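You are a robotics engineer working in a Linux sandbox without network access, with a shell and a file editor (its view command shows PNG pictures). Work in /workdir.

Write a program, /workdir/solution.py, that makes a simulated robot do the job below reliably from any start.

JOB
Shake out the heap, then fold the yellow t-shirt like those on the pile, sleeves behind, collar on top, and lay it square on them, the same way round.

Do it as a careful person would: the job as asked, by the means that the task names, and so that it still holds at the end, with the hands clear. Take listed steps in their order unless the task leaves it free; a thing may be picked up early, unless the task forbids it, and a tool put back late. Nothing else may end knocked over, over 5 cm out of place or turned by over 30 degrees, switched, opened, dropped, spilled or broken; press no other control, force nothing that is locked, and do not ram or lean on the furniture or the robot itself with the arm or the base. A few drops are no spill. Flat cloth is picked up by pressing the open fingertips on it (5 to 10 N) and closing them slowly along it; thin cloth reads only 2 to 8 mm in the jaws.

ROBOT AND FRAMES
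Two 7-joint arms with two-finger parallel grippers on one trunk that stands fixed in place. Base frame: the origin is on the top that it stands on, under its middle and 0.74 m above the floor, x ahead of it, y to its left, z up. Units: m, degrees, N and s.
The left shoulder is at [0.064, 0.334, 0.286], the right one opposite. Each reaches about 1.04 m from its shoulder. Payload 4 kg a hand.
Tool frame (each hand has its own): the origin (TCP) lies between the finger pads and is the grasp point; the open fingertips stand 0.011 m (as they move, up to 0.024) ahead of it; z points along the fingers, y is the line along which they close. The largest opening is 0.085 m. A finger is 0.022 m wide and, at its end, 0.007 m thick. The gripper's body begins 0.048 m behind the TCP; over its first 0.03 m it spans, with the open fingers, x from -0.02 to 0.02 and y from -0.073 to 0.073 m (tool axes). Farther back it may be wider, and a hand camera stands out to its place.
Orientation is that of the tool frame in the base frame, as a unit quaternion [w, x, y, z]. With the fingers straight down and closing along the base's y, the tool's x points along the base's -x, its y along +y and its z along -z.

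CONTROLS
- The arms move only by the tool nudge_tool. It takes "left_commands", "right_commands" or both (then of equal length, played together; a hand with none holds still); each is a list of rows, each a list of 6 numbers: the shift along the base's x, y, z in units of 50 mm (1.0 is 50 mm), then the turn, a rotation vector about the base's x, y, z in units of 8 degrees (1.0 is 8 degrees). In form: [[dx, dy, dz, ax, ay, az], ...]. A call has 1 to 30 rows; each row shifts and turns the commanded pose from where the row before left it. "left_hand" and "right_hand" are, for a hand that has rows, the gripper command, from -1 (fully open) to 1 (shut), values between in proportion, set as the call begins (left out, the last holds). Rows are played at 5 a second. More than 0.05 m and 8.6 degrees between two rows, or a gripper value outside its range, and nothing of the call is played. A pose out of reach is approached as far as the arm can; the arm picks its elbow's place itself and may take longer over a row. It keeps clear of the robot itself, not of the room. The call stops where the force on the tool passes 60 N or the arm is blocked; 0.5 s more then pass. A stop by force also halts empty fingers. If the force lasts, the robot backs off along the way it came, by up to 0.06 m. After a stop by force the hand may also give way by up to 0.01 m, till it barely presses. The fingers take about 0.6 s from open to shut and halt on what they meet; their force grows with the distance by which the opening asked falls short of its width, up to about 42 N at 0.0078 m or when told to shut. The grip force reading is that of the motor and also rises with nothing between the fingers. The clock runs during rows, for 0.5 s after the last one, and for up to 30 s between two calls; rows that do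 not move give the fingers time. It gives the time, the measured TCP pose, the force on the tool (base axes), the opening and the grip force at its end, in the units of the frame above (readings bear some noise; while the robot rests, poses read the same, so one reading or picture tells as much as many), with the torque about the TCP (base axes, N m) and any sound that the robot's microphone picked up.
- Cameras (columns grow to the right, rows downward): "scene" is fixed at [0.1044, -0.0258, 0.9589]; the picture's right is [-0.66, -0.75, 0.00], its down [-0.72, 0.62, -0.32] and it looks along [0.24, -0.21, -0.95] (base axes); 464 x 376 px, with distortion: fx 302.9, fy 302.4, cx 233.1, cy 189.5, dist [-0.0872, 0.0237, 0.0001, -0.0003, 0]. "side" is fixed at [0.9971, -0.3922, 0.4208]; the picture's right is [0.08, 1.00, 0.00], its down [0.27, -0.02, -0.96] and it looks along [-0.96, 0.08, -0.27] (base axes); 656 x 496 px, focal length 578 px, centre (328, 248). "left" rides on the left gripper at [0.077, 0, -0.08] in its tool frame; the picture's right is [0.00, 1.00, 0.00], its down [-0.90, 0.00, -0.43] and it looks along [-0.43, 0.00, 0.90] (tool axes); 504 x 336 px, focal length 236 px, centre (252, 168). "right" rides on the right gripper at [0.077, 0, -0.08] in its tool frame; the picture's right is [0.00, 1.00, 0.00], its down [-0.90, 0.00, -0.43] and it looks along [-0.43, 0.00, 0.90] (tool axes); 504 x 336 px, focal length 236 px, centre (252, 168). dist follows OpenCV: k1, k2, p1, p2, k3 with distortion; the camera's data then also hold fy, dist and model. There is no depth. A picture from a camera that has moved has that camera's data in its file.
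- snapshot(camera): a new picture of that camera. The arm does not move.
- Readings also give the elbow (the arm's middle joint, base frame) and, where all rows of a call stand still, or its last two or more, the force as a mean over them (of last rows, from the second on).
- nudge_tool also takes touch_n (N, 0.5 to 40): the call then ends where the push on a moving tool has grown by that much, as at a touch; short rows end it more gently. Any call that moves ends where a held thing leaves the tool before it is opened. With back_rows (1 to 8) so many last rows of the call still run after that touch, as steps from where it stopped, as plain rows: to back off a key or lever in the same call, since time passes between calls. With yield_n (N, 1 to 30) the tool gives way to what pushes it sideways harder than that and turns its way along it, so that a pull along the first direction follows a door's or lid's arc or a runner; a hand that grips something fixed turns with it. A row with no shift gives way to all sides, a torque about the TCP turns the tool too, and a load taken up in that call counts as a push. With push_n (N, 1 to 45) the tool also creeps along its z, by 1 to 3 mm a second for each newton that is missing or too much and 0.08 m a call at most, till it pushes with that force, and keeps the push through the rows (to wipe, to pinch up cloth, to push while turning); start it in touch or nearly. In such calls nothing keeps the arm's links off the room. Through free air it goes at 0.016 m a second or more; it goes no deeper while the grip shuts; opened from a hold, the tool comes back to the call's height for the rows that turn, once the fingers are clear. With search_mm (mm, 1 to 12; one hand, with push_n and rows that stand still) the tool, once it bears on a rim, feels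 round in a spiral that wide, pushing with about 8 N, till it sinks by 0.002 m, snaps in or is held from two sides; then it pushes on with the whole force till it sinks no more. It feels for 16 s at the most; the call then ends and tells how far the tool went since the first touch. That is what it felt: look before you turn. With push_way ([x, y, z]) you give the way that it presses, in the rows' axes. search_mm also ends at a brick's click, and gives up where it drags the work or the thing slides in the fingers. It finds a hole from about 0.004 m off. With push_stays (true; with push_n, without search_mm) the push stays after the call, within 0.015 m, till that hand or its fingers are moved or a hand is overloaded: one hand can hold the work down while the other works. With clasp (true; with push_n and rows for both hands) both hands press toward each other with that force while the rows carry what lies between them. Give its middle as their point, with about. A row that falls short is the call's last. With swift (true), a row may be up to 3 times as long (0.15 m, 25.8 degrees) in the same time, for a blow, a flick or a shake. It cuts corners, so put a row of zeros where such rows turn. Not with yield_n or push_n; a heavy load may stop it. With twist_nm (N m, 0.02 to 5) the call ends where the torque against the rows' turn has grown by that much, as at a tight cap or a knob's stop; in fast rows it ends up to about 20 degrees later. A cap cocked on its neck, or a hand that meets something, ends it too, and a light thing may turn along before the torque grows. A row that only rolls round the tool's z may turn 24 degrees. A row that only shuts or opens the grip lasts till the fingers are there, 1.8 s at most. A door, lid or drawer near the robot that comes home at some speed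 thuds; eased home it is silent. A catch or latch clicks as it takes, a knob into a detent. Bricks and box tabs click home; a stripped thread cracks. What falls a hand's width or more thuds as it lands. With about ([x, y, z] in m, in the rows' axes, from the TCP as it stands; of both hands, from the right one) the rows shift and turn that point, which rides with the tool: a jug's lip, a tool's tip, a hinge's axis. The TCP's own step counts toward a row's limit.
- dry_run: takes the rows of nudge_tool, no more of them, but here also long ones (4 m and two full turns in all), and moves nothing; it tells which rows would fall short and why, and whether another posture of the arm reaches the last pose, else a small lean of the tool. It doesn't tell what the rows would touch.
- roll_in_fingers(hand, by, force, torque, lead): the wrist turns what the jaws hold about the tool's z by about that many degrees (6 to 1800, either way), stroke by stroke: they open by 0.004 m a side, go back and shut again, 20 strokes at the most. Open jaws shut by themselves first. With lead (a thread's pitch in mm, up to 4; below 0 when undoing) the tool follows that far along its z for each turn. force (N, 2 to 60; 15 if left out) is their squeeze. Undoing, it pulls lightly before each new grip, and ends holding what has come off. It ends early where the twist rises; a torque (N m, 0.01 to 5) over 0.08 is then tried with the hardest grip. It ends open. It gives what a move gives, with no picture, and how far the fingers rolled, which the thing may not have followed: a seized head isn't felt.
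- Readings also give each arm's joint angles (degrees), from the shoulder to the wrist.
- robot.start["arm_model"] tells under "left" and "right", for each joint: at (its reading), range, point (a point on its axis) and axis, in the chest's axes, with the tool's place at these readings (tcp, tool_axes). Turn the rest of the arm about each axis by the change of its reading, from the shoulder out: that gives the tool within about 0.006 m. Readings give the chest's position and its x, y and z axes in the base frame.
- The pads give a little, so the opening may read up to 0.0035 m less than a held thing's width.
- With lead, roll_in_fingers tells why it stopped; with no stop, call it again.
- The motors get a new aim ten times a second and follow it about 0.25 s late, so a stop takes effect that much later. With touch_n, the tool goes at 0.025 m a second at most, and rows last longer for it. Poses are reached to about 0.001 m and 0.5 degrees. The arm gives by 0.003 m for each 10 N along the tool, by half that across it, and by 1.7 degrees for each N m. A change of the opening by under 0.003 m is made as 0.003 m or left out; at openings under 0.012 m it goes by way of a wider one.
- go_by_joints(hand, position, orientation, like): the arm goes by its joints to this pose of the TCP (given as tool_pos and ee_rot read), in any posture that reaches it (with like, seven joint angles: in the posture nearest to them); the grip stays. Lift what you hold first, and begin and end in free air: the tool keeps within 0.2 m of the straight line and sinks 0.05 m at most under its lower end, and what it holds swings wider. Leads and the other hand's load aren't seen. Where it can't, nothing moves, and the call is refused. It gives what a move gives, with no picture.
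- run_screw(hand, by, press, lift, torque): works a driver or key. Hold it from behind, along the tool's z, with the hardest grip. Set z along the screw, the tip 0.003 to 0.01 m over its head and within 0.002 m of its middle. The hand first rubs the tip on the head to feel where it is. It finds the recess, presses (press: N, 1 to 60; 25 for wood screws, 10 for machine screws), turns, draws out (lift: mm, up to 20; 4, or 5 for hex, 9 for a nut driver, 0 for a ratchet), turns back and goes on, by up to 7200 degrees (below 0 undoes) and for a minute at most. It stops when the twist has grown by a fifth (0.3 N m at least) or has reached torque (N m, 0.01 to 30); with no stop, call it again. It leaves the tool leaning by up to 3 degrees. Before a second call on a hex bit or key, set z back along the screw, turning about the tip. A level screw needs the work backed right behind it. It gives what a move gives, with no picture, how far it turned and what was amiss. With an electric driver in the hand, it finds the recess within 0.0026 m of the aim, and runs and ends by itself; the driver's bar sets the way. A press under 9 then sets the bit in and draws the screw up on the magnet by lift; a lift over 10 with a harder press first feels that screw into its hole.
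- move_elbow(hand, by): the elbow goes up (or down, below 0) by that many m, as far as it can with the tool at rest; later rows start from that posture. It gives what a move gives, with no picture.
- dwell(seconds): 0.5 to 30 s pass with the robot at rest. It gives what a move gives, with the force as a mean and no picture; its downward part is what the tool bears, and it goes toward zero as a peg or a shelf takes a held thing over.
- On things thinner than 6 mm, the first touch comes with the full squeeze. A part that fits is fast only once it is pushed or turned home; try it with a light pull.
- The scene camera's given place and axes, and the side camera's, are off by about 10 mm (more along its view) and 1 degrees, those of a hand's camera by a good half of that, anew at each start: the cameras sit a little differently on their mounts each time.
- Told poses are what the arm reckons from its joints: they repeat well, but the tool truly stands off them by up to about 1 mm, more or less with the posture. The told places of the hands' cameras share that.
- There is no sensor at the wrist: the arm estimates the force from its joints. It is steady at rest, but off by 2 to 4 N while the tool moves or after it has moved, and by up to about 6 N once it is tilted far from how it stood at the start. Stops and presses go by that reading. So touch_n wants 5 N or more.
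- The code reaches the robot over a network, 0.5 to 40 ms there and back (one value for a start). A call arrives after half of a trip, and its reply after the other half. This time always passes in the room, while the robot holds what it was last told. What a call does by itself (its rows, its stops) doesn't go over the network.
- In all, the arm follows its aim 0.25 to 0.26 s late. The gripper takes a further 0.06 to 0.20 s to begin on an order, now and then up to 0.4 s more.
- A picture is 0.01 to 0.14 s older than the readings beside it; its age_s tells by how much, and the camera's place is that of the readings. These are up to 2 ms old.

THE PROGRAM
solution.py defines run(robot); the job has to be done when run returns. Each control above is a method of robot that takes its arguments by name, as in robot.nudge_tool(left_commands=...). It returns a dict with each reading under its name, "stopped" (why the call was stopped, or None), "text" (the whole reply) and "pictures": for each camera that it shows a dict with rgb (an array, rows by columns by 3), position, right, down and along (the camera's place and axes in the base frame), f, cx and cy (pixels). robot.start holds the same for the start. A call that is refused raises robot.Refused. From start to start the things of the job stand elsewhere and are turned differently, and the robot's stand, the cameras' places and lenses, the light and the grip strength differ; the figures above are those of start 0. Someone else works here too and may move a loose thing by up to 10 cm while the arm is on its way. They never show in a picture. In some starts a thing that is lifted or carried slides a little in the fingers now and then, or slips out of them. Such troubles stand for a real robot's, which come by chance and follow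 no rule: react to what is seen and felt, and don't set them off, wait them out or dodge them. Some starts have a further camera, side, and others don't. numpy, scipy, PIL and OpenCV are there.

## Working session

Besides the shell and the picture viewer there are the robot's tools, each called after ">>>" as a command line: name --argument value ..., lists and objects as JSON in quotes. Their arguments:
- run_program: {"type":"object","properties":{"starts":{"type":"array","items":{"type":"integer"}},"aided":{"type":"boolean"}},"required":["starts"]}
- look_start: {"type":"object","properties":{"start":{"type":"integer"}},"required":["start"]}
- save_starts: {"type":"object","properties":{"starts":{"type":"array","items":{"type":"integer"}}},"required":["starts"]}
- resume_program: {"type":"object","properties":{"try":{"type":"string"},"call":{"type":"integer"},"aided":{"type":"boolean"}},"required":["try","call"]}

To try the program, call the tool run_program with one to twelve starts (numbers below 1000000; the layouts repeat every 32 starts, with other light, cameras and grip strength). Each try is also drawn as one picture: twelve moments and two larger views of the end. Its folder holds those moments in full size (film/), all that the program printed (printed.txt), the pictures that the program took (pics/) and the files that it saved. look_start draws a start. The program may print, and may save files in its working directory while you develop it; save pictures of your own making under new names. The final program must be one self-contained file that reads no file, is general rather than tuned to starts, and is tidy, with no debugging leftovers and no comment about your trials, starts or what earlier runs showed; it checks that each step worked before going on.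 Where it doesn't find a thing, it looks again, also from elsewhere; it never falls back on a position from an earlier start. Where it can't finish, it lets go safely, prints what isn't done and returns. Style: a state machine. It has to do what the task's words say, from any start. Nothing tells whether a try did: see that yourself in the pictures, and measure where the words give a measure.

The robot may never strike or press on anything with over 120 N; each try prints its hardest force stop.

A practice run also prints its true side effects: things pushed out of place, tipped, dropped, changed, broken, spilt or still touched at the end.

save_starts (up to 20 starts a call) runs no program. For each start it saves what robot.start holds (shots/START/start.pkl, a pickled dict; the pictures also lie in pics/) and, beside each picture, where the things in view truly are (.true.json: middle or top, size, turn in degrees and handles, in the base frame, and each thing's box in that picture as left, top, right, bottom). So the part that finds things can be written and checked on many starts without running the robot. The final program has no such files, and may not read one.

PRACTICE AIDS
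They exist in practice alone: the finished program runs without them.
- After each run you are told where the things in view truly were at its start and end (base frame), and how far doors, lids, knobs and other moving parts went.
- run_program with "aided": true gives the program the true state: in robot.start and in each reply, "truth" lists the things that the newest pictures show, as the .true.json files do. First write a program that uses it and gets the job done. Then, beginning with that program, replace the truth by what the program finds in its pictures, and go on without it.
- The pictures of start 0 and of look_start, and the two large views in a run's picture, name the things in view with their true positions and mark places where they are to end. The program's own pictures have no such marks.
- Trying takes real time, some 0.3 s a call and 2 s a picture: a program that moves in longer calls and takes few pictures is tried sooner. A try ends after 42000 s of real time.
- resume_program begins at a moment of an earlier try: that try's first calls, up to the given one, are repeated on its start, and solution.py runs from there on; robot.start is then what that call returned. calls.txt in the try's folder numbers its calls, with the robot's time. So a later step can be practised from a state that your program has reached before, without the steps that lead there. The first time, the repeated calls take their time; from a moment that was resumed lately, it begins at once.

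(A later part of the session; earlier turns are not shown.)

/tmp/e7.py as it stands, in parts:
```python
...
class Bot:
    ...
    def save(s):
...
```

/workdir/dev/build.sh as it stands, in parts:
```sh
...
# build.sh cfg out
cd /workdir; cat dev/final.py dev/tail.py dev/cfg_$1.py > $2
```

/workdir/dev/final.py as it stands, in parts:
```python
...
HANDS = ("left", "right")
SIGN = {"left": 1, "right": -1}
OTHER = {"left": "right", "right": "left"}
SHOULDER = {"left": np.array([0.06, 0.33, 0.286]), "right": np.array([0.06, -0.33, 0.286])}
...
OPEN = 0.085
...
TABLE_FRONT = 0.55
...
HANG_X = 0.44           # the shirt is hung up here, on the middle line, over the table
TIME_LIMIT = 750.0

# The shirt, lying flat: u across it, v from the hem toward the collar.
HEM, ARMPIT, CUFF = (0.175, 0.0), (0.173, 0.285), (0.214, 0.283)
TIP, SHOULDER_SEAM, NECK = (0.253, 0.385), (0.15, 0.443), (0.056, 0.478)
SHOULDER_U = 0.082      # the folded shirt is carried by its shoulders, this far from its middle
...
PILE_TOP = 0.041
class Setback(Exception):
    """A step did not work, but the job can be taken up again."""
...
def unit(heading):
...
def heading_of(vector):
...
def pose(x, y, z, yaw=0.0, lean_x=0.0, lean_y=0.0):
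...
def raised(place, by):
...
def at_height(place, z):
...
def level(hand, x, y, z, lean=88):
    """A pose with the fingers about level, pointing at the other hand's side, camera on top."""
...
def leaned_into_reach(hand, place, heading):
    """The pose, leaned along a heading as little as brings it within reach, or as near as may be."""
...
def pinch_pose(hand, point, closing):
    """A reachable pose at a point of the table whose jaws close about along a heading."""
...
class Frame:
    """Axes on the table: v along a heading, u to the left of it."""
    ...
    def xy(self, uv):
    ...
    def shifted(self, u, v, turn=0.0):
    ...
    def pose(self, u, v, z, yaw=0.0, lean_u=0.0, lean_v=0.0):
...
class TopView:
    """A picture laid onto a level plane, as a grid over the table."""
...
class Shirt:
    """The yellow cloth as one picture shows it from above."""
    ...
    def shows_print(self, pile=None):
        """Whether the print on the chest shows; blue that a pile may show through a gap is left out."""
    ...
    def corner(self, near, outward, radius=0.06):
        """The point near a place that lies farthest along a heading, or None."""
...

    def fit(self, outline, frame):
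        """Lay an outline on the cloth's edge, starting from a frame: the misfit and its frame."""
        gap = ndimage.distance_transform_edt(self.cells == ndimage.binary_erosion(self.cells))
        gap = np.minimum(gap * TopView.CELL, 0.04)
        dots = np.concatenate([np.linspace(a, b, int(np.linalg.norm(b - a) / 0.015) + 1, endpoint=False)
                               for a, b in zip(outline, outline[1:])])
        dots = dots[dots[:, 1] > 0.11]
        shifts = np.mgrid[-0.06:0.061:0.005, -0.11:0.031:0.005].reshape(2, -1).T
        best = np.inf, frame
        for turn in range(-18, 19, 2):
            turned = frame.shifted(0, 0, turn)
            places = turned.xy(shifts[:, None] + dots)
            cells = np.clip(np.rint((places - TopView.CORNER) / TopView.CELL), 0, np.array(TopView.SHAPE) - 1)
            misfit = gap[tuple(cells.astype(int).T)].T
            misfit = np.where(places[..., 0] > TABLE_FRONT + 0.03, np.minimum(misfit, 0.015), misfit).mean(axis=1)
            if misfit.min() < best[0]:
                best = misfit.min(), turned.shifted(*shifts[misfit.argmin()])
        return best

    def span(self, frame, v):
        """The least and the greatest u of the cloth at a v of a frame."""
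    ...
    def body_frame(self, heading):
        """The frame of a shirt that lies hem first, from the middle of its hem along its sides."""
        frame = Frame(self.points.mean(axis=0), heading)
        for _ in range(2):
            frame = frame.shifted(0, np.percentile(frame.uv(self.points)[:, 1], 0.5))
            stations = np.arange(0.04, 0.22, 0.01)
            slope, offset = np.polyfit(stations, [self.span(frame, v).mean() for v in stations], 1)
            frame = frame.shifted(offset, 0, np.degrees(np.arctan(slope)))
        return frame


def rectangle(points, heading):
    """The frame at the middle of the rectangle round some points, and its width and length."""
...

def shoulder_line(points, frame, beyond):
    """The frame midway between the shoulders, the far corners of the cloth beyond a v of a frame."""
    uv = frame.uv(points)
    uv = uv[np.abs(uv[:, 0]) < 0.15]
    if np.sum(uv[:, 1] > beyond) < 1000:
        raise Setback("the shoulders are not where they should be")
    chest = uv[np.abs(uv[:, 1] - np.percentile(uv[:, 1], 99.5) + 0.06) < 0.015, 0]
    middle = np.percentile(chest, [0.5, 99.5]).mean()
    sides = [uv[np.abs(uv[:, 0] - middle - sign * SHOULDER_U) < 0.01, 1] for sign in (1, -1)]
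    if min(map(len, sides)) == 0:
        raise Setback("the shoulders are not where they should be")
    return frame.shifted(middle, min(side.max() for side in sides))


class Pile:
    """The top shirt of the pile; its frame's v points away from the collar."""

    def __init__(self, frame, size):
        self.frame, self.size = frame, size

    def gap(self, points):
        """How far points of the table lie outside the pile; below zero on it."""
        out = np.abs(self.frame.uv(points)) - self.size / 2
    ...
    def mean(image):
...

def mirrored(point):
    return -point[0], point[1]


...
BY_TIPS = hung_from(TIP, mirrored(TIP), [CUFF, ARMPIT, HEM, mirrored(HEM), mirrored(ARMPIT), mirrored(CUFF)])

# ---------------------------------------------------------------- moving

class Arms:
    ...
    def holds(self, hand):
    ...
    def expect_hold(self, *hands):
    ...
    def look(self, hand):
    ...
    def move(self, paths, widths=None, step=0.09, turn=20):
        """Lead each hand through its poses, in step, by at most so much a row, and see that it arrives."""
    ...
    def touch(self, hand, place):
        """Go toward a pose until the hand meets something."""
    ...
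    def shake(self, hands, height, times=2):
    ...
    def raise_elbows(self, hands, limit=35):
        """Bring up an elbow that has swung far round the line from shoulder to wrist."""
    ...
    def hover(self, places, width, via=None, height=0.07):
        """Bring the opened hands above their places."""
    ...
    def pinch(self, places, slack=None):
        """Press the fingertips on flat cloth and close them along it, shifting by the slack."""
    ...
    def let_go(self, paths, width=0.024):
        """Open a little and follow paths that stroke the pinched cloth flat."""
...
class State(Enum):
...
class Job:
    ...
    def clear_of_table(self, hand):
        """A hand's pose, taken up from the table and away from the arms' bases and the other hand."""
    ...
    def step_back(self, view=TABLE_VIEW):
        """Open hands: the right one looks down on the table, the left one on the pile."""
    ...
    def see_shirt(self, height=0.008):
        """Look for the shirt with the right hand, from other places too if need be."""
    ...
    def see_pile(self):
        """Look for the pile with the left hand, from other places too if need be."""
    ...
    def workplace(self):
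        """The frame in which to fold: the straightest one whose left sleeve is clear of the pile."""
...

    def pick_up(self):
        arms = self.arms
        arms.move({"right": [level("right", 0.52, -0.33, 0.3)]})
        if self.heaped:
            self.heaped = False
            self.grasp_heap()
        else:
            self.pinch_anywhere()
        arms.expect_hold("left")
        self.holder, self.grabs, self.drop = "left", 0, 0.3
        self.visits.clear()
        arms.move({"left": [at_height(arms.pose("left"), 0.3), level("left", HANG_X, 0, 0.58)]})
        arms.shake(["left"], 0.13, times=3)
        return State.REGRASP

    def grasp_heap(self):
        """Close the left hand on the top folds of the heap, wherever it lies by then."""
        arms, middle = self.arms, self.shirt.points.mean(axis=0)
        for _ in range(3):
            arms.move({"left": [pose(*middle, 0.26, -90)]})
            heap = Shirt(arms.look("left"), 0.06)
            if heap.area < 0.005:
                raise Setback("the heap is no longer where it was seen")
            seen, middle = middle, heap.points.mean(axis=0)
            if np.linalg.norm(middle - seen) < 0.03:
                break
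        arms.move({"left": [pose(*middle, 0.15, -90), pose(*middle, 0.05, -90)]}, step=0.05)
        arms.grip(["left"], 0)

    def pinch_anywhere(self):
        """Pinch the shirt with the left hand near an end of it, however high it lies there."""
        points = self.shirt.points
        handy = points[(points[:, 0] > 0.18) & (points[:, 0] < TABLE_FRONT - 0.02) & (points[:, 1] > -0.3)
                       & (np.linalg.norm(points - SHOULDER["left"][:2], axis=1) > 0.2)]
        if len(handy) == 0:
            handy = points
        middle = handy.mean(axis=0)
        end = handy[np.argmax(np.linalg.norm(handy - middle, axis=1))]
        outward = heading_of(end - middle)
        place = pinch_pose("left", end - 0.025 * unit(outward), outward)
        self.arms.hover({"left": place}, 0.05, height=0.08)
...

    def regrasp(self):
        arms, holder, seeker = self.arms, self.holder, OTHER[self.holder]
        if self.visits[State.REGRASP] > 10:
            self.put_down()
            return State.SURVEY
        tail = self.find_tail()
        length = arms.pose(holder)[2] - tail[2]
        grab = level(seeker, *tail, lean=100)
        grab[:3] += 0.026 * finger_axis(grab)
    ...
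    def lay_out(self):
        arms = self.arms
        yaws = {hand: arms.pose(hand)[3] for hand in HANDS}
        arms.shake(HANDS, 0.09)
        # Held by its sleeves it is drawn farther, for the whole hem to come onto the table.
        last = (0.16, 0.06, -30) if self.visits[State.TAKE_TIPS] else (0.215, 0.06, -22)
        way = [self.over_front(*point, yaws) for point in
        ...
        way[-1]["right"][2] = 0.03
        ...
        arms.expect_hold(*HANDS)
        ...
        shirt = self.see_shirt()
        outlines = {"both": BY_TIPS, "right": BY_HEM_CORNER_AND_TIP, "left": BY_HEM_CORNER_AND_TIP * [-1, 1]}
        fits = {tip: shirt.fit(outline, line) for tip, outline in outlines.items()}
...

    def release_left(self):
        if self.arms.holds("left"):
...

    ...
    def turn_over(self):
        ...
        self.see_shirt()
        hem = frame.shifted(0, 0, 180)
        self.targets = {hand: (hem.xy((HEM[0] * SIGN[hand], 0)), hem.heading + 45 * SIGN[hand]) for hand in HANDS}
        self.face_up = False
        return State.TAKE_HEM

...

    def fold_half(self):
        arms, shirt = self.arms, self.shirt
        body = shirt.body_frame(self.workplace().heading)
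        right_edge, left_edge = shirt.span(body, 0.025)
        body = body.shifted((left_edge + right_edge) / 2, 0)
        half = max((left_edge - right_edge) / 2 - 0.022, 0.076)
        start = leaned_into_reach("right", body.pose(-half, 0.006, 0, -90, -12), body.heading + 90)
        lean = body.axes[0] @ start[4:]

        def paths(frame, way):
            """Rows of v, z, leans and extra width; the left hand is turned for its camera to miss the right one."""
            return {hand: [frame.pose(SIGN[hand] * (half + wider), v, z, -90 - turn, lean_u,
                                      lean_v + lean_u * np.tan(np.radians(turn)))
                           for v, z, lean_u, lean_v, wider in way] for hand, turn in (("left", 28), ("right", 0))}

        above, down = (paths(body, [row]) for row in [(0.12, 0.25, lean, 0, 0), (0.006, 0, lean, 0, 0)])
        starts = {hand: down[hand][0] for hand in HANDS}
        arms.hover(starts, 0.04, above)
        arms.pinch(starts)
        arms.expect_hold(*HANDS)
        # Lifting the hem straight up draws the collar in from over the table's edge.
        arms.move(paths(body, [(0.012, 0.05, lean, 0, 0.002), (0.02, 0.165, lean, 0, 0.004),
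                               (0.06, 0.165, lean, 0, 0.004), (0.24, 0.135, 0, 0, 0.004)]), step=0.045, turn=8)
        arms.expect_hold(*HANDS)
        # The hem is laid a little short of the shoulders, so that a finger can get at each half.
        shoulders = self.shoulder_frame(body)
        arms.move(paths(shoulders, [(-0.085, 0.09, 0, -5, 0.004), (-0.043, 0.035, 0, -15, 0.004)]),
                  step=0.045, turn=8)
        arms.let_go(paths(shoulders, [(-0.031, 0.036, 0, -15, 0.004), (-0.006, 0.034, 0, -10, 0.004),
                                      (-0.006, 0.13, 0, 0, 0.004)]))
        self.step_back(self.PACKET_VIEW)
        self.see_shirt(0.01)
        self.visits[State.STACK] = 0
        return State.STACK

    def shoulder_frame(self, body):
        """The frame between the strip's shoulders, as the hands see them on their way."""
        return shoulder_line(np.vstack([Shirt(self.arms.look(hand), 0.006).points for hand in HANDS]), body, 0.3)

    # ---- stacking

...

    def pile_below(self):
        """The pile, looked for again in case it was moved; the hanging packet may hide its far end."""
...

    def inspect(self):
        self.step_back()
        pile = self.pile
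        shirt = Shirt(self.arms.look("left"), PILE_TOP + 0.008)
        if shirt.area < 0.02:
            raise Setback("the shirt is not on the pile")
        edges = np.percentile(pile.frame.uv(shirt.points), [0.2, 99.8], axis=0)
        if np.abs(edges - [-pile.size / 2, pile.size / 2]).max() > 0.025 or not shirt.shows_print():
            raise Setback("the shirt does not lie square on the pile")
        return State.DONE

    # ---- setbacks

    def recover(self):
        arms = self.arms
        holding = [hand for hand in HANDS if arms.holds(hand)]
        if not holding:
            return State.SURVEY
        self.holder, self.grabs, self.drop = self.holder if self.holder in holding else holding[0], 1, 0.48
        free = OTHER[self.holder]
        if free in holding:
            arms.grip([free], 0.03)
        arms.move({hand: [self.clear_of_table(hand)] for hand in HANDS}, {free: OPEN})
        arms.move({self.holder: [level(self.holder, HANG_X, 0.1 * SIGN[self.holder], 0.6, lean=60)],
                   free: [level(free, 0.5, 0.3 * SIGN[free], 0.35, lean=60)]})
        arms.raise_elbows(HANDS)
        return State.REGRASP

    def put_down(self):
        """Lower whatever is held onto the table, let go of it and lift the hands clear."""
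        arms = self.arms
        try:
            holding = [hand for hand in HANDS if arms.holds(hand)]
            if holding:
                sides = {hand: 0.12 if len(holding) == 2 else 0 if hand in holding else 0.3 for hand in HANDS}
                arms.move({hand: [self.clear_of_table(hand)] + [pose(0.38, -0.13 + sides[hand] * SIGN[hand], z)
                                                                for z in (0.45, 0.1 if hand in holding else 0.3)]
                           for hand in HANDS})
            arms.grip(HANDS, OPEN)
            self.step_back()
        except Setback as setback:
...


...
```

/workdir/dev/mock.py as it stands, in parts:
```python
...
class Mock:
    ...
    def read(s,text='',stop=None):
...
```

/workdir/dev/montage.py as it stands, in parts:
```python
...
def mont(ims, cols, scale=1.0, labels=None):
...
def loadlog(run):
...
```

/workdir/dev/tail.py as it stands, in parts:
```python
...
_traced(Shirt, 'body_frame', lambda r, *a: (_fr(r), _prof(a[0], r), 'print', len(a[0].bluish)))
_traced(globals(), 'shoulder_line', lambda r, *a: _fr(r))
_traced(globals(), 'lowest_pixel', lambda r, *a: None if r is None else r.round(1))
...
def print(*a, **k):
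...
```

View /workdir/view/a.png

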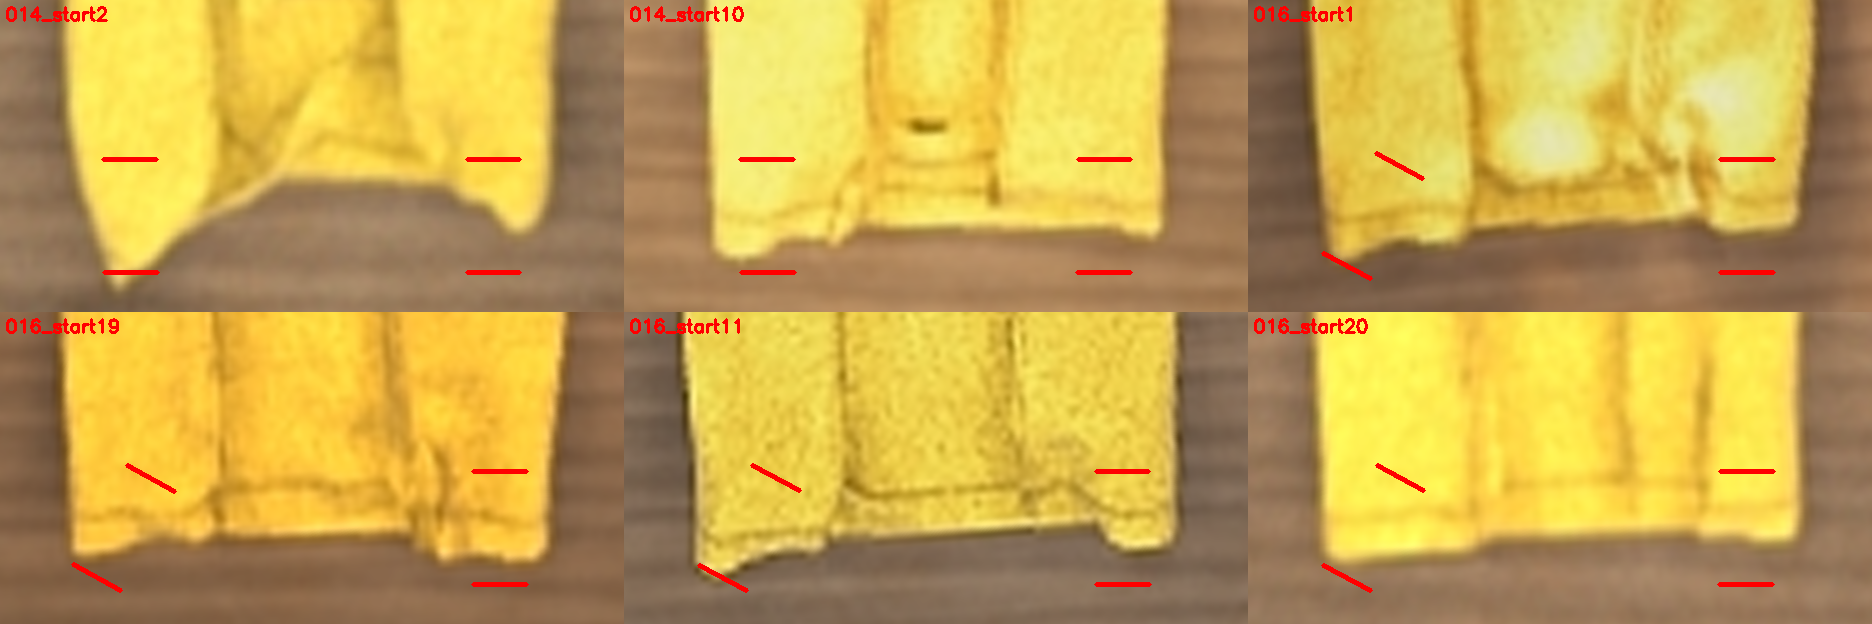

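```bash
cd /workdir; ls runs/016_start1/film | tail -5; python3 - <<'E'
import sys; sys.path.insert(0,'dev')
from montage import *
ims=[];lab=[]
for run,idx in (('016_start1',[152,153,156,157,160,161,164,165]),('016_start20',[178,179,182,183,186,187,190,191])):
    L=loadlog(run)
    for i in idx:
        im=L[i][2]['rgb']
        if L[i][1]=='side': im=im[130:330,456:656]; im=cv2.resize(im,(336,336),interpolation=cv2.INTER_CUBIC)
        ims.append(cv2.resize(im,None,fx=0.9,fy=0.9)); lab.append(f'{run[-2:]} {i} {L[i][1]}')
Image.fromarray(mont(ims,4,1,lab)).save('view/a.png')
E
```

```text
07_166s.png
08_199s.png
09_210s.png
10_218s.png
11_225s.png
```

View /workdir/view/a.png

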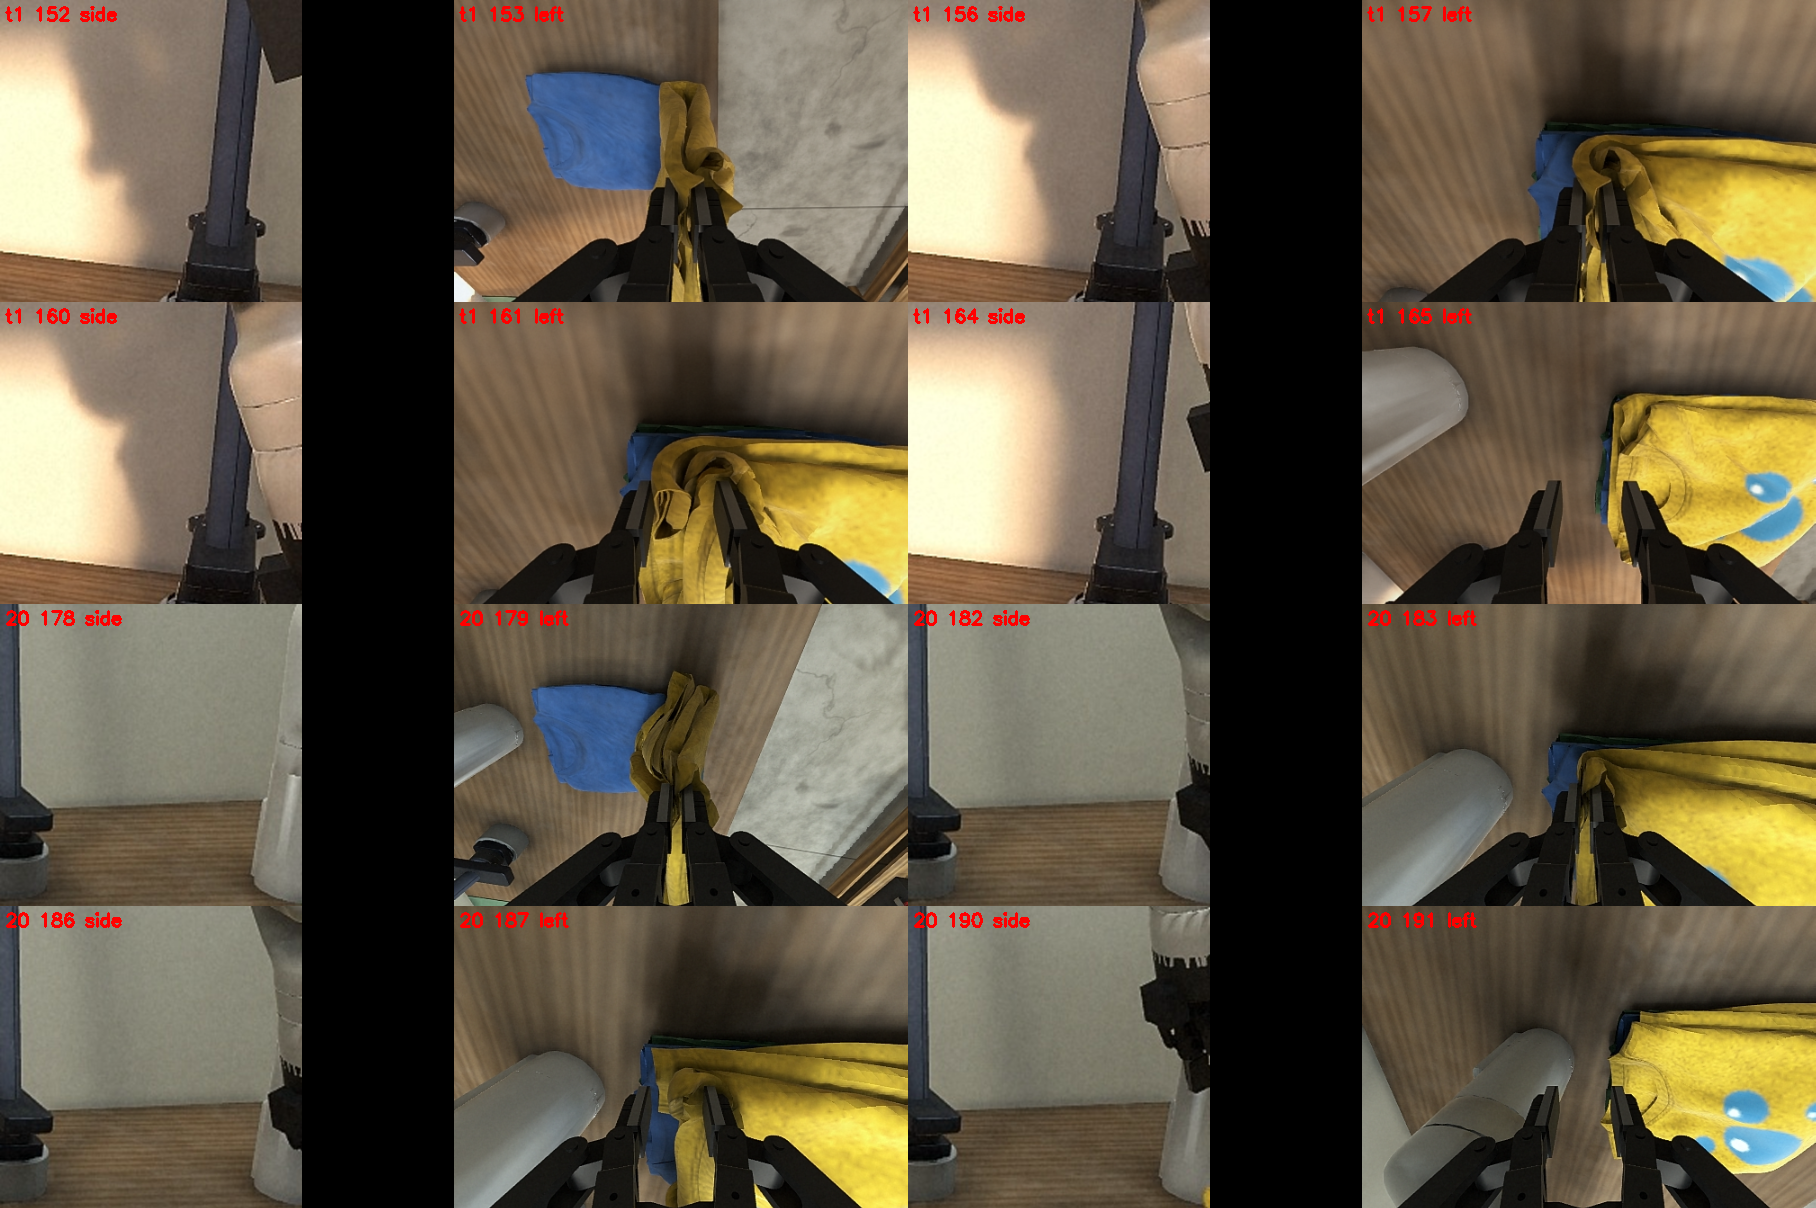

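View /workdir/runs/016_start1/film.png

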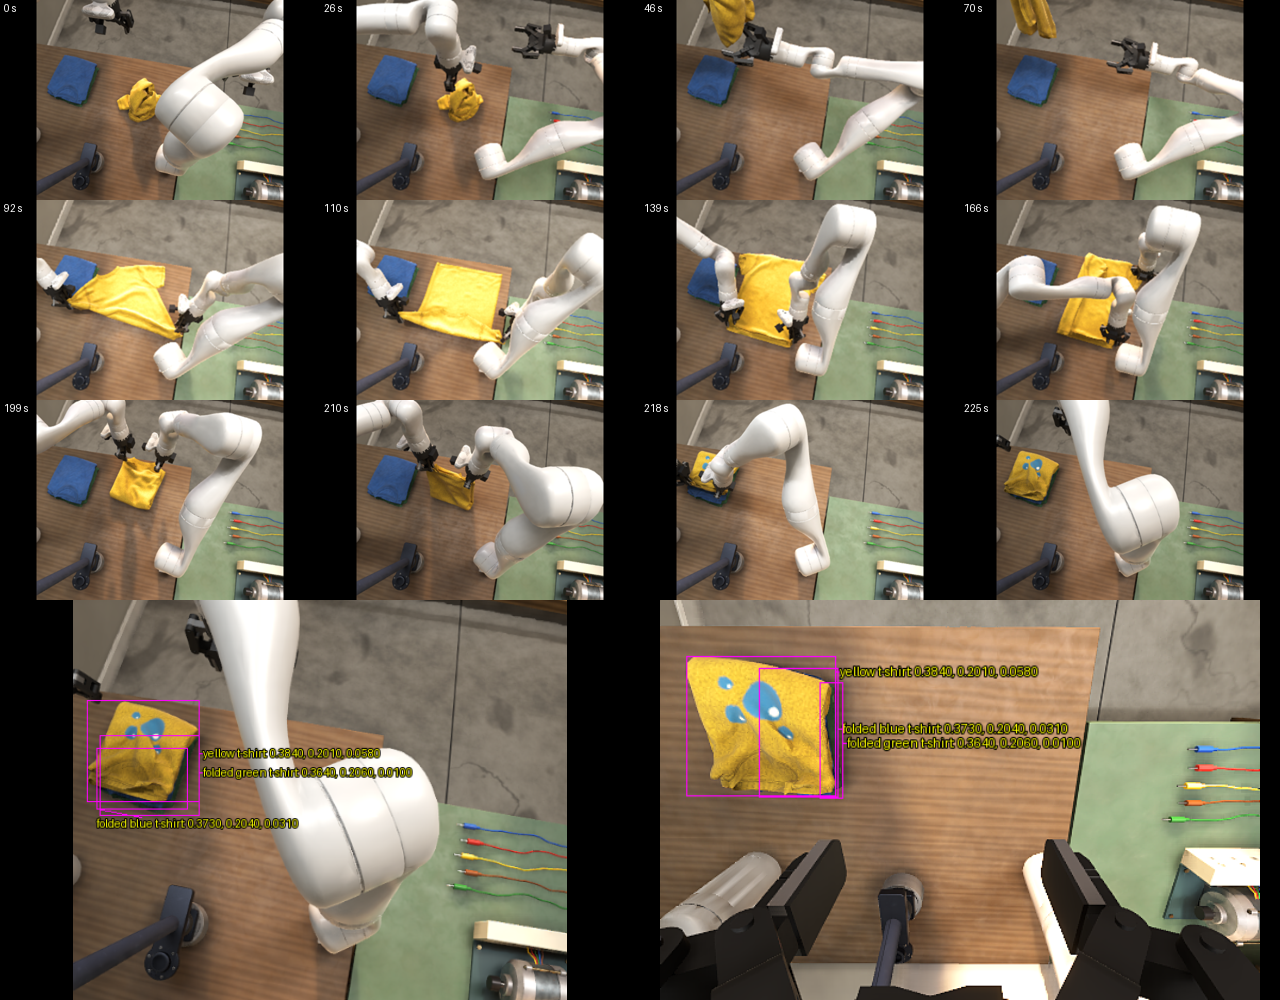

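```bash
cd /workdir; cp dev/final.py dev/final_v4.py; python3 - <<'E'
s=open('dev/final.py').read()
def rep(a,b,n=1):
    global s
    assert s.count(a)==n,(a,s.count(a))
    s=s.replace(a,b)
def between(a,b,new):
    global s
    i=s.index(a); j=s.index(b,i); s=s[:i]+new+s[j:]

rep('''    def fit(self, outline, frame):''','''    def bare_hem(self):
        """The frame at the middle of the hem, if that lies free and straight at the far side; else None."""
        frame = Frame(self.points.mean(axis=0), 0)
        for _ in range(2):
            left, right = (self.corner(frame.origin, frame.heading + turn, np.inf) for turn in (45, -45))
            frame = Frame((left + right) / 2, heading_of(left - right) - 90)
        uv = frame.uv(self.points)
        behind = (np.abs(uv - (0, -0.06)) < (0.13, 0.045)).all(axis=1).sum() * TopView.CELL ** 2 / (0.26 * 0.09)
        straight = uv[:, 1].max() < 0.035 and behind > 0.95
        return frame if straight and abs(np.linalg.norm(left - right) - 2 * HEM[0]) < 0.03 else None

    def fit(self, outline, frame):''')
rep("stations = np.arange(0.04, 0.22, 0.01)\n            slope","stations = np.arange(0.04, 0.205, 0.01)\n            slope")
rep('''"""The frame of a shirt that lies hem first, from the middle of its hem along its sides."""''','''"""The frame of cloth that lies along a heading, from the middle of its near end along its sides."""''')
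between('def shoulder_line(','class Pile:','''def end_of(points, frame, u, sign=1):
    """The v at which the cloth ends, along a frame or against it, over a finger's width at a u."""
    uv = frame.uv(points)
    along = uv[np.abs(uv[:, 0] - u) < 0.011, 1]
    if len(along) == 0:
        raise Setback("the shirt is narrower than it should be")
    return sign * np.max(sign * along)


def shoulder_line(points, frame, beyond):
    """The frame midway between the shoulders, which lie beyond a v of a frame, and how far the left one leads."""
    uv = frame.uv(points)
    uv = uv[np.abs(uv[:, 0]) < 0.15]
    if np.sum(uv[:, 1] > beyond) < 1000:
        raise Setback("the shoulders are not where they should be")
    chest = uv[np.abs(uv[:, 1] - np.percentile(uv[:, 1], 99.5) + 0.06) < 0.015, 0]
    middle = np.percentile(chest, [0.5, 99.5]).mean()
    left, right = (end_of(points, frame, middle + sign * SHOULDER_U) for sign in (1, -1))
    return frame.shifted(middle, (left + right) / 2), (left - right) / 2


''')
between('def mirrored(point):','# ---------------------------------------------------------------- moving','''def diagonal_outlines():
    """The outline of a shirt drawn along by a hem corner and the far sleeve tip, in the frame of
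    the hands, for each hand that may hold the tip."""
    mirrored = np.array([NECK, SHOULDER_SEAM, TIP]) * [-1, 1]
    points = np.vstack([HEM, ARMPIT, CUFF, TIP, SHOULDER_SEAM, NECK, mirrored])
    outline = Frame((points[0] + points[-1]) / 2, 0).uv(points) @ np.eye(2)
    return outline


''')
between('def diagonal_outlines():','# ---------------------------------------------------------------- moving','''def diagonal_outline(hand):
    """The outline of a shirt that was drawn along by a hem corner and, in one hand, the far sleeve
    tip, in the frame of the hands; the free tip is its fourth point."""
    points = np.vstack([HEM, ARMPIT, CUFF, TIP, SHOULDER_SEAM, NECK, np.array([NECK, SHOULDER_SEAM, TIP]) * [-1, 1]])
    held = Frame((points[0] + points[-1]) / 2, heading_of(points[0] - points[-1]) + 90)
    return held.uv(points) * [SIGN[hand], 1]


''')
between('        outlines = {"both": BY_TIPS','    def release_left','''        outlines = {hand: diagonal_outline(hand) for hand in HANDS}
        fits = {hand: shirt.fit(outlines[hand], line) for hand in HANDS}
        tip = min(HANDS, key=lambda hand: fits[hand][0])
        (misfit, frame), hem = fits[tip], shirt.bare_hem()
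        if hem and (self.visits[State.TAKE_TIPS] or misfit > 0.008):
            self.face_up = self.face_up and not shirt.shows_print(self.pile)
            self.target_hem(hem)
            return State.TAKE_HEM
        if misfit > 0.011:
            raise Setback("the laid shirt shows no known outline")
        self.face_up = shirt.shows_print(self.pile)
        self.targets = {OTHER[tip]: (frame.xy(outlines[tip][3]), frame.heading - 28 * SIGN[tip])}
        if tip == "right":
            self.targets["right"] = (frame.xy(outlines[tip][-1] + (0.02, 0.03)), frame.heading - 90)
        return State.TAKE_TIPS

    def target_hem(self, hem):
        """Aim at the corners of a hem whose frame points away from the shirt."""
        self.targets = {hand: (hem.xy((HEM[0] * sign, 0)), hem.heading + 45 * sign) for hand, sign in SIGN.items()}

''')
rep('''        hem = frame.shifted(0, 0, 180)
        self.targets = {hand: (hem.xy((HEM[0] * SIGN[hand], 0)), hem.heading + 45 * SIGN[hand]) for hand in HANDS}
''','''        self.target_hem(frame.shifted(0, 0, 180))
''')
rep("arms.shake(HANDS, 0.09)","arms.shake(HANDS, 0.11, times=3)")

between('    def pick_up(self):','    def regrasp(self):','''    def pick_up(self):
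        arms = self.arms
        arms.move({"right": [level("right", 0.52, -0.33, 0.3)]})
        points = self.look_from_above()
        if self.heaped:
            self.heaped = False
            arms.move({"left": [pose(*points.mean(axis=0), z, -90) for z in (0.15, 0.05)]}, step=0.05)
            arms.grip(["left"], 0)
        else:
            self.pinch_anywhere(points)
        arms.expect_hold("left")
        self.visits.clear()
        arms.move({"left": [at_height(arms.pose("left"), 0.3), level("left", HANG_X, 0, 0.58)]})
        return self.shake_out("left", 0.3)

    def look_from_above(self):
        """The shirt's points as the left hand sees them from above, wherever it lies by then."""
        points = self.shirt.points
        for _ in range(3):
            middle = points.mean(axis=0)
            self.arms.move({"left": [pose(*middle, 0.26, -90)]})
            points = Shirt(self.arms.look("left"), 0.06 if self.heaped else 0.035).points
            if len(points) < 1200:
                raise Setback("the shirt is no longer where it was seen")
            if np.linalg.norm(points.mean(axis=0) - middle) < 0.03:
                break
        return points

    def pinch_anywhere(self, points):
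        """Pinch the shirt with the left hand near an end of it, however high it lies there."""
        handy = points[(points[:, 0] > 0.18) & (points[:, 0] < TABLE_FRONT - 0.02) & (points[:, 1] > -0.3)
                       & (np.linalg.norm(points - SHOULDER["left"][:2], axis=1) > 0.2)]
        if len(handy) == 0:
            handy = points
        middle = handy.mean(axis=0)
        end = handy[np.argmax(np.linalg.norm(handy - middle, axis=1))]
        outward = heading_of(end - middle)
        inset = min(0.035 * self.visits[State.PICK_UP], np.linalg.norm(end - middle))
        place = pinch_pose("left", end - inset * unit(outward), outward)
        self.arms.hover({"left": place}, 0.05, height=0.1)
        self.arms.touch("left", raised(place, -0.005))
        self.arms.grip(["left"], 0, push_n=7)

    def shake_out(self, hand, drop):
        """Shake the shirt that hangs about so far from one hand, and go on hand over hand."""
        self.holder, self.grabs, self.drop = hand, 0, drop
        self.arms.shake([hand], 0.13, times=3)
        return State.REGRASP

''')

between('    def fold_half(self):','    def pile_below(self):','''    def fold_half(self):
        arms, shirt = self.arms, self.shirt
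        body = shirt.body_frame(self.workplace().heading)
        right_edge, left_edge = shirt.span(body, 0.025)
        body = body.shifted((left_edge + right_edge) / 2, 0)
        half = max((left_edge - right_edge) / 2 - 0.022, 0.076)
        # The flaps may stand out past the hem: it is taken where it shows between them, and at their slant.
        left_end, middle_end, right_end = (end_of(shirt.points, body, u, -1) for u in (half, 0, -half))
        body = body.shifted(0, min(middle_end, max(left_end, right_end) + 0.012) + 0.009)
        slant = np.clip((left_end - right_end) / 2, -0.006, 0.006)
        lean = body.axes[0] @ leaned_into_reach("right", body.pose(-half, 0, 0, -90, -12), body.heading + 90)[4:]

        def paths(frame, way):
            """Rows of v, z, leans and extra width; the left hand is turned for its camera to miss the right one."""
            return {hand: [frame.pose(SIGN[hand] * (half + wider), v, z, -90 - turn, lean_u,
                                      lean_v + lean_u * np.tan(np.radians(turn)))
                           for v, z, lean_u, lean_v, wider in way] for hand, turn in (("left", 28), ("right", 0))}

        starts = {hand: paths(body, [(sign * slant, 0, lean, 0, 0)])[hand][0] for hand, sign in SIGN.items()}
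        arms.hover(starts, 0.044, paths(body, [(0.11, 0.25, lean, 0, 0)]))
        arms.pinch(starts)
        arms.expect_hold(*HANDS)
        # Lifting the hem straight up draws the collar in from over the table's edge.
        arms.move(paths(body, [(0.004, 0.05, lean, 0, 0.002), (0.01, 0.2, lean, 0, 0.004),
                               (0.06, 0.195, lean, 0, 0.004), (0.2, 0.145, 0, 0, 0.004)]), step=0.045, turn=8)
        arms.expect_hold(*HANDS)
        seen = np.vstack([Shirt(arms.look(hand), 0.006).points for hand in HANDS])
        shoulders, _ = shoulder_line(seen, body, 0.27)
        arms.move(paths(shoulders, [(-0.096, 0.09, 0, -5, 0.004), (-0.054, 0.035, 0, -15, 0.004)]),
                  step=0.045, turn=8)
        arms.let_go(paths(shoulders, [(-0.042, 0.036, 0, -15, 0.004), (-0.015, 0.034, 0, -10, 0.004),
                                      (-0.015, 0.13, 0, 0, 0.004)]))
        self.step_back(self.PACKET_VIEW)
        shirt = self.see_shirt(0.01)
        if np.abs(rectangle(shirt.points, body.heading)[1] - self.pile.size).max() > 0.05:
            raise Setback("the packet has not the size of those on the pile")
        return State.STACK

    # ---- stacking

    def stack(self):
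        arms, pile, points = self.arms, self.see_pile(), self.shirt.points
        shoulders, slant = shoulder_line(points, self.shirt.body_frame(self.workplace().heading), 0.1)
        # The far fingers come down on the table just beyond the shoulders, and sweep up every layer.
        farthest = max(shoulders.xy((sign * SHOULDER_U, sign * slant))[0] for sign in SIGN.values())
        grip = shoulders.shifted(0, -0.021 - max(farthest + 0.014 - TABLE_FRONT, 0))
        hanging = -np.mean([end_of(points, grip, sign * SHOULDER_U, -1) for sign in SIGN.values()]) - 0.025

        def paths(frame, way, lean_v=-4):
            """Rows of v, z, the packet's tilt and the right hand's inward lean."""
            return {hand: [leaned_into_reach(hand, frame.pose(sign * SHOULDER_U, *((v, z) + sign * slant * unit(tilt)),
                                                              90, lean if sign < 0 else -5, lean_v), frame.heading)
                           for v, z, tilt, lean in way] for hand, sign in SIGN.items()}

        starts = {hand: path[0] for hand, path in paths(grip, [(0, 0.004, 0, 8)], -9).items()}
        arms.hover(starts, 0.05, paths(grip, [(0, 0.22, 0, 8)]))
        arms.pinch(starts)
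        arms.expect_hold(*HANDS)
        arms.move(paths(grip, [(-0.01, 0.06, 15, 10), (-0.06, 0.14, 45, 12), (-0.13, 0.19, 70, 15)]),
                  step=0.045, turn=8)
        arms.expect_hold(*HANDS)
        landing = -0.003, hanging / 2 + 0.034
        up = paths(grip, [(-0.15, 0.29, 90, 20)])
        over = paths(pile.frame.shifted(*landing), [(0.008, 0.3, 90, 22)])
        arms.move({hand: up[hand] + over[hand] for hand in HANDS}, step=0.05)
        far = self.pile_below().frame.shifted(*landing)
        arms.move(paths(far, [(0.008, z, 90, 22) for z in (0.3, PILE_TOP + hanging + 0.005)]), step=0.04, turn=8)
        arms.expect_hold(*HANDS)
        arms.move(paths(far, [(-part * hanging, PILE_TOP + 0.025 + (1 - part) ** 0.85 * (hanging - 0.02),
                               90 + 90 * part, 22) for part in (0.25, 0.5, 0.75, 1)]), step=0.035, turn=8)
        arms.let_go(paths(far, [(-hanging - past, z, 180, 22)
                                for past, z in ((0.02, 0.064), (0.06, 0.062), (0.06, 0.15))]), 0.034)
        return State.INSPECT

''')
between('    def inspect(self):','    def put_down(self):','''    def inspect(self):
        self.step_back()
        fault = self.fault(Shirt(self.arms.look("left"), PILE_TOP + 0.008))
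        if not fault:
            return State.DONE
        raise (Setback if self.arms.time < TIME_LIMIT - ROUND_TIME else GiveUp)(fault)

    def fault(self, shirt):
        """What is amiss with the shirt as it lies on the pile, if anything."""
        if shirt.area < 0.02:
            return "the shirt is not on the pile"
        if not shirt.shows_print():
            return "the front with the collar is not on top"
        low, high = np.percentile(self.pile.frame.uv(shirt.points), [0.2, 99.8], axis=0)
        if np.abs([low + self.pile.size / 2, high - self.pile.size / 2, high - low - self.pile.size]).max() > 0.025:
            return "its edges are off those of the pile"
        if shirt.area < 0.83 * np.prod(high - low):
            return "it is not square"
        return None

    # ---- setbacks

    def recover(self):
        arms = self.arms
        if not any(map(arms.holds, HANDS)):
            # Cloth that has caught on a finger is held once the hand is shut.
            arms.move({hand: [self.clear_of_table(hand)] for hand in HANDS})
            arms.grip(HANDS, 0)
        holding = [hand for hand in HANDS if arms.holds(hand)]
        if not holding:
            return State.SURVEY
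        holder = self.holder if self.holder in holding else holding[0]
        free = OTHER[holder]
        if free in holding:
            arms.grip([free], 0.03)
        arms.move({hand: [self.clear_of_table(hand)] for hand in HANDS}, {free: OPEN})
        arms.move({holder: [level(holder, HANG_X, 0.1 * SIGN[holder], 0.6, lean=60), level(holder, HANG_X, 0, 0.7)],
                   free: [level(free, 0.5, 0.3 * SIGN[free], 0.35, lean=60)]})
        arms.raise_elbows(HANDS)
        return self.shake_out(holder, 0.48)

''')
rep("TIME_LIMIT = 750.0\n","TIME_LIMIT = 900.0\nROUND_TIME = 280.0      # from picking the shirt up to laying it on the pile\n")
open('dev/final.py','w').write(s)
E
sed -i "s/_traced(globals(), 'shoulder_line', lambda r, \*a: _fr(r))/_traced(globals(), 'shoulder_line', lambda r, *a: (_fr(r[0]), round(r[1], 4)))\n_traced(globals(), 'end_of', lambda r, *a: (round(a[2], 3), round(r, 4)))\n_traced(Shirt, 'bare_hem', lambda r, *a: r and _fr(r))/" dev/tail.py
cat > dev/t7.py <<'E'
import sys,glob,os; sys.path.insert(0,'/workdir/dev')
from montage import *
import final as F, final_v4 as V
print(np.abs(F.diagonal_outline('right')-V.BY_HEM_CORNER_AND_TIP).max(), np.abs(F.diagonal_outline('left')-V.BY_HEM_CORNER_AND_TIP*[-1,1]).max())
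for d in sorted(glob.glob('/workdir/runs/01[046]_*')):
    L=loadlog(d)
    for i,l in enumerate(L):
        if l[0]=='LAY_OUT' and l[1]=='right':
            sh=F.Shirt(l[2]); h=sh.bare_hem(); t=[t for t in l[3] if 'own_corners' in t][0]; c=np.array(t['own_corners'])
            bare=c[:2,0].min()>0.35 and np.linalg.norm(c[0]-c[1])>0.3
            print(os.path.basename(d),i,'truth bare' if bare else '-',h and (np.round(h.uv(c[:2])*1000).tolist(),round(h.heading)))
        if l[0]=='INSPECT' and l[1]=='left':
            sh=F.Shirt(l[2],0.049); t=[t for k in L[:i+1] for t in k[3] or [] if 'blue t' in t['name']][-1]; fr=F.Frame(t['centre'][:2],t['yaw']-90)
            lo,hi=np.percentile(fr.uv(sh.points),[.2,99.8],axis=0); print('   INSPECT fill',sh.area/np.prod(hi-lo),hi-lo)
E
python3 dev/t7.py
```

```text
5.551115123125783e-17 5.551115123125783e-17
010_start3 153 - None
010_start9 55 - None
010_start9 66 truth bare ([[-174.0, -4.0], [182.0, -8.0]], 5)
   INSPECT fill 0.8302189505656713 [0.23063014 0.29430703]
014_start0 61 - None
014_start0 74 truth bare ([[-183.0, -5.0], [167.0, -3.0]], 2)
014_start1 48 - None
014_start1 59 truth bare ([[-189.0, 13.0], [164.0, -1.0]], -1)
014_start10 49 - None
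014_start10 60 truth bare ([[-174.0, 5.0], [185.0, -4.0]], 5)
   INSPECT fill 0.9418199630276557 [0.19839304 0.22790409]
014_start19 50 - None
014_start19 82 - None
014_start19 93 truth bare ([[-185.0, 11.0], [171.0, 11.0]], 11)
014_start2 39 - None
014_start2 50 truth bare ([[-178.0, 0.0], [174.0, -0.0]], 1)
   INSPECT fill 0.8219685772493873 [0.22113397 0.22798647]
014_start3 51 - None
014_start3 62 truth bare ([[-169.0, 7.0], [168.0, 10.0]], 26)
014_start3 81 - None
016_start0 60 - None
016_start0 91 - None
016_start0 124 - None
016_start1 66 - None
016_start1 77 truth bare ([[-176.0, 5.0], [171.0, 1.0]], -1)
   INSPECT fill 0.9632068929349163 [0.22411229 0.2272145 ]
016_start11 62 - ([[195.0, -157.0], [200.0, -346.0]], -36)
016_start11 108 - None
016_start11 121 truth bare ([[-170.0, 2.0], [172.0, 2.0]], 5)
016_start19 64 - None
016_start19 75 truth bare ([[-181.0, 2.0], [176.0, 2.0]], 4)
   INSPECT fill 0.8560628312676375 [0.25670662 0.27341109]
016_start20 50 - None
016_start20 63 truth bare ([[-181.0, 3.0], [177.0, 1.0]], -2)
   INSPECT fill 0.9101223328836873 [0.22002348 0.24821187]
016_start4 54 - None
016_start4 65 truth bare ([[-176.0, -1.0], [171.0, 1.0]], 21)
016_start4 84 - None
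016_start4 95 truth bare ([[-176.0, -1.0], [171.0, 3.0]], 23)
016_start4 113 - None
016_start4 124 truth bare ([[-175.0, -2.0], [169.0, 3.0]], 21)
```

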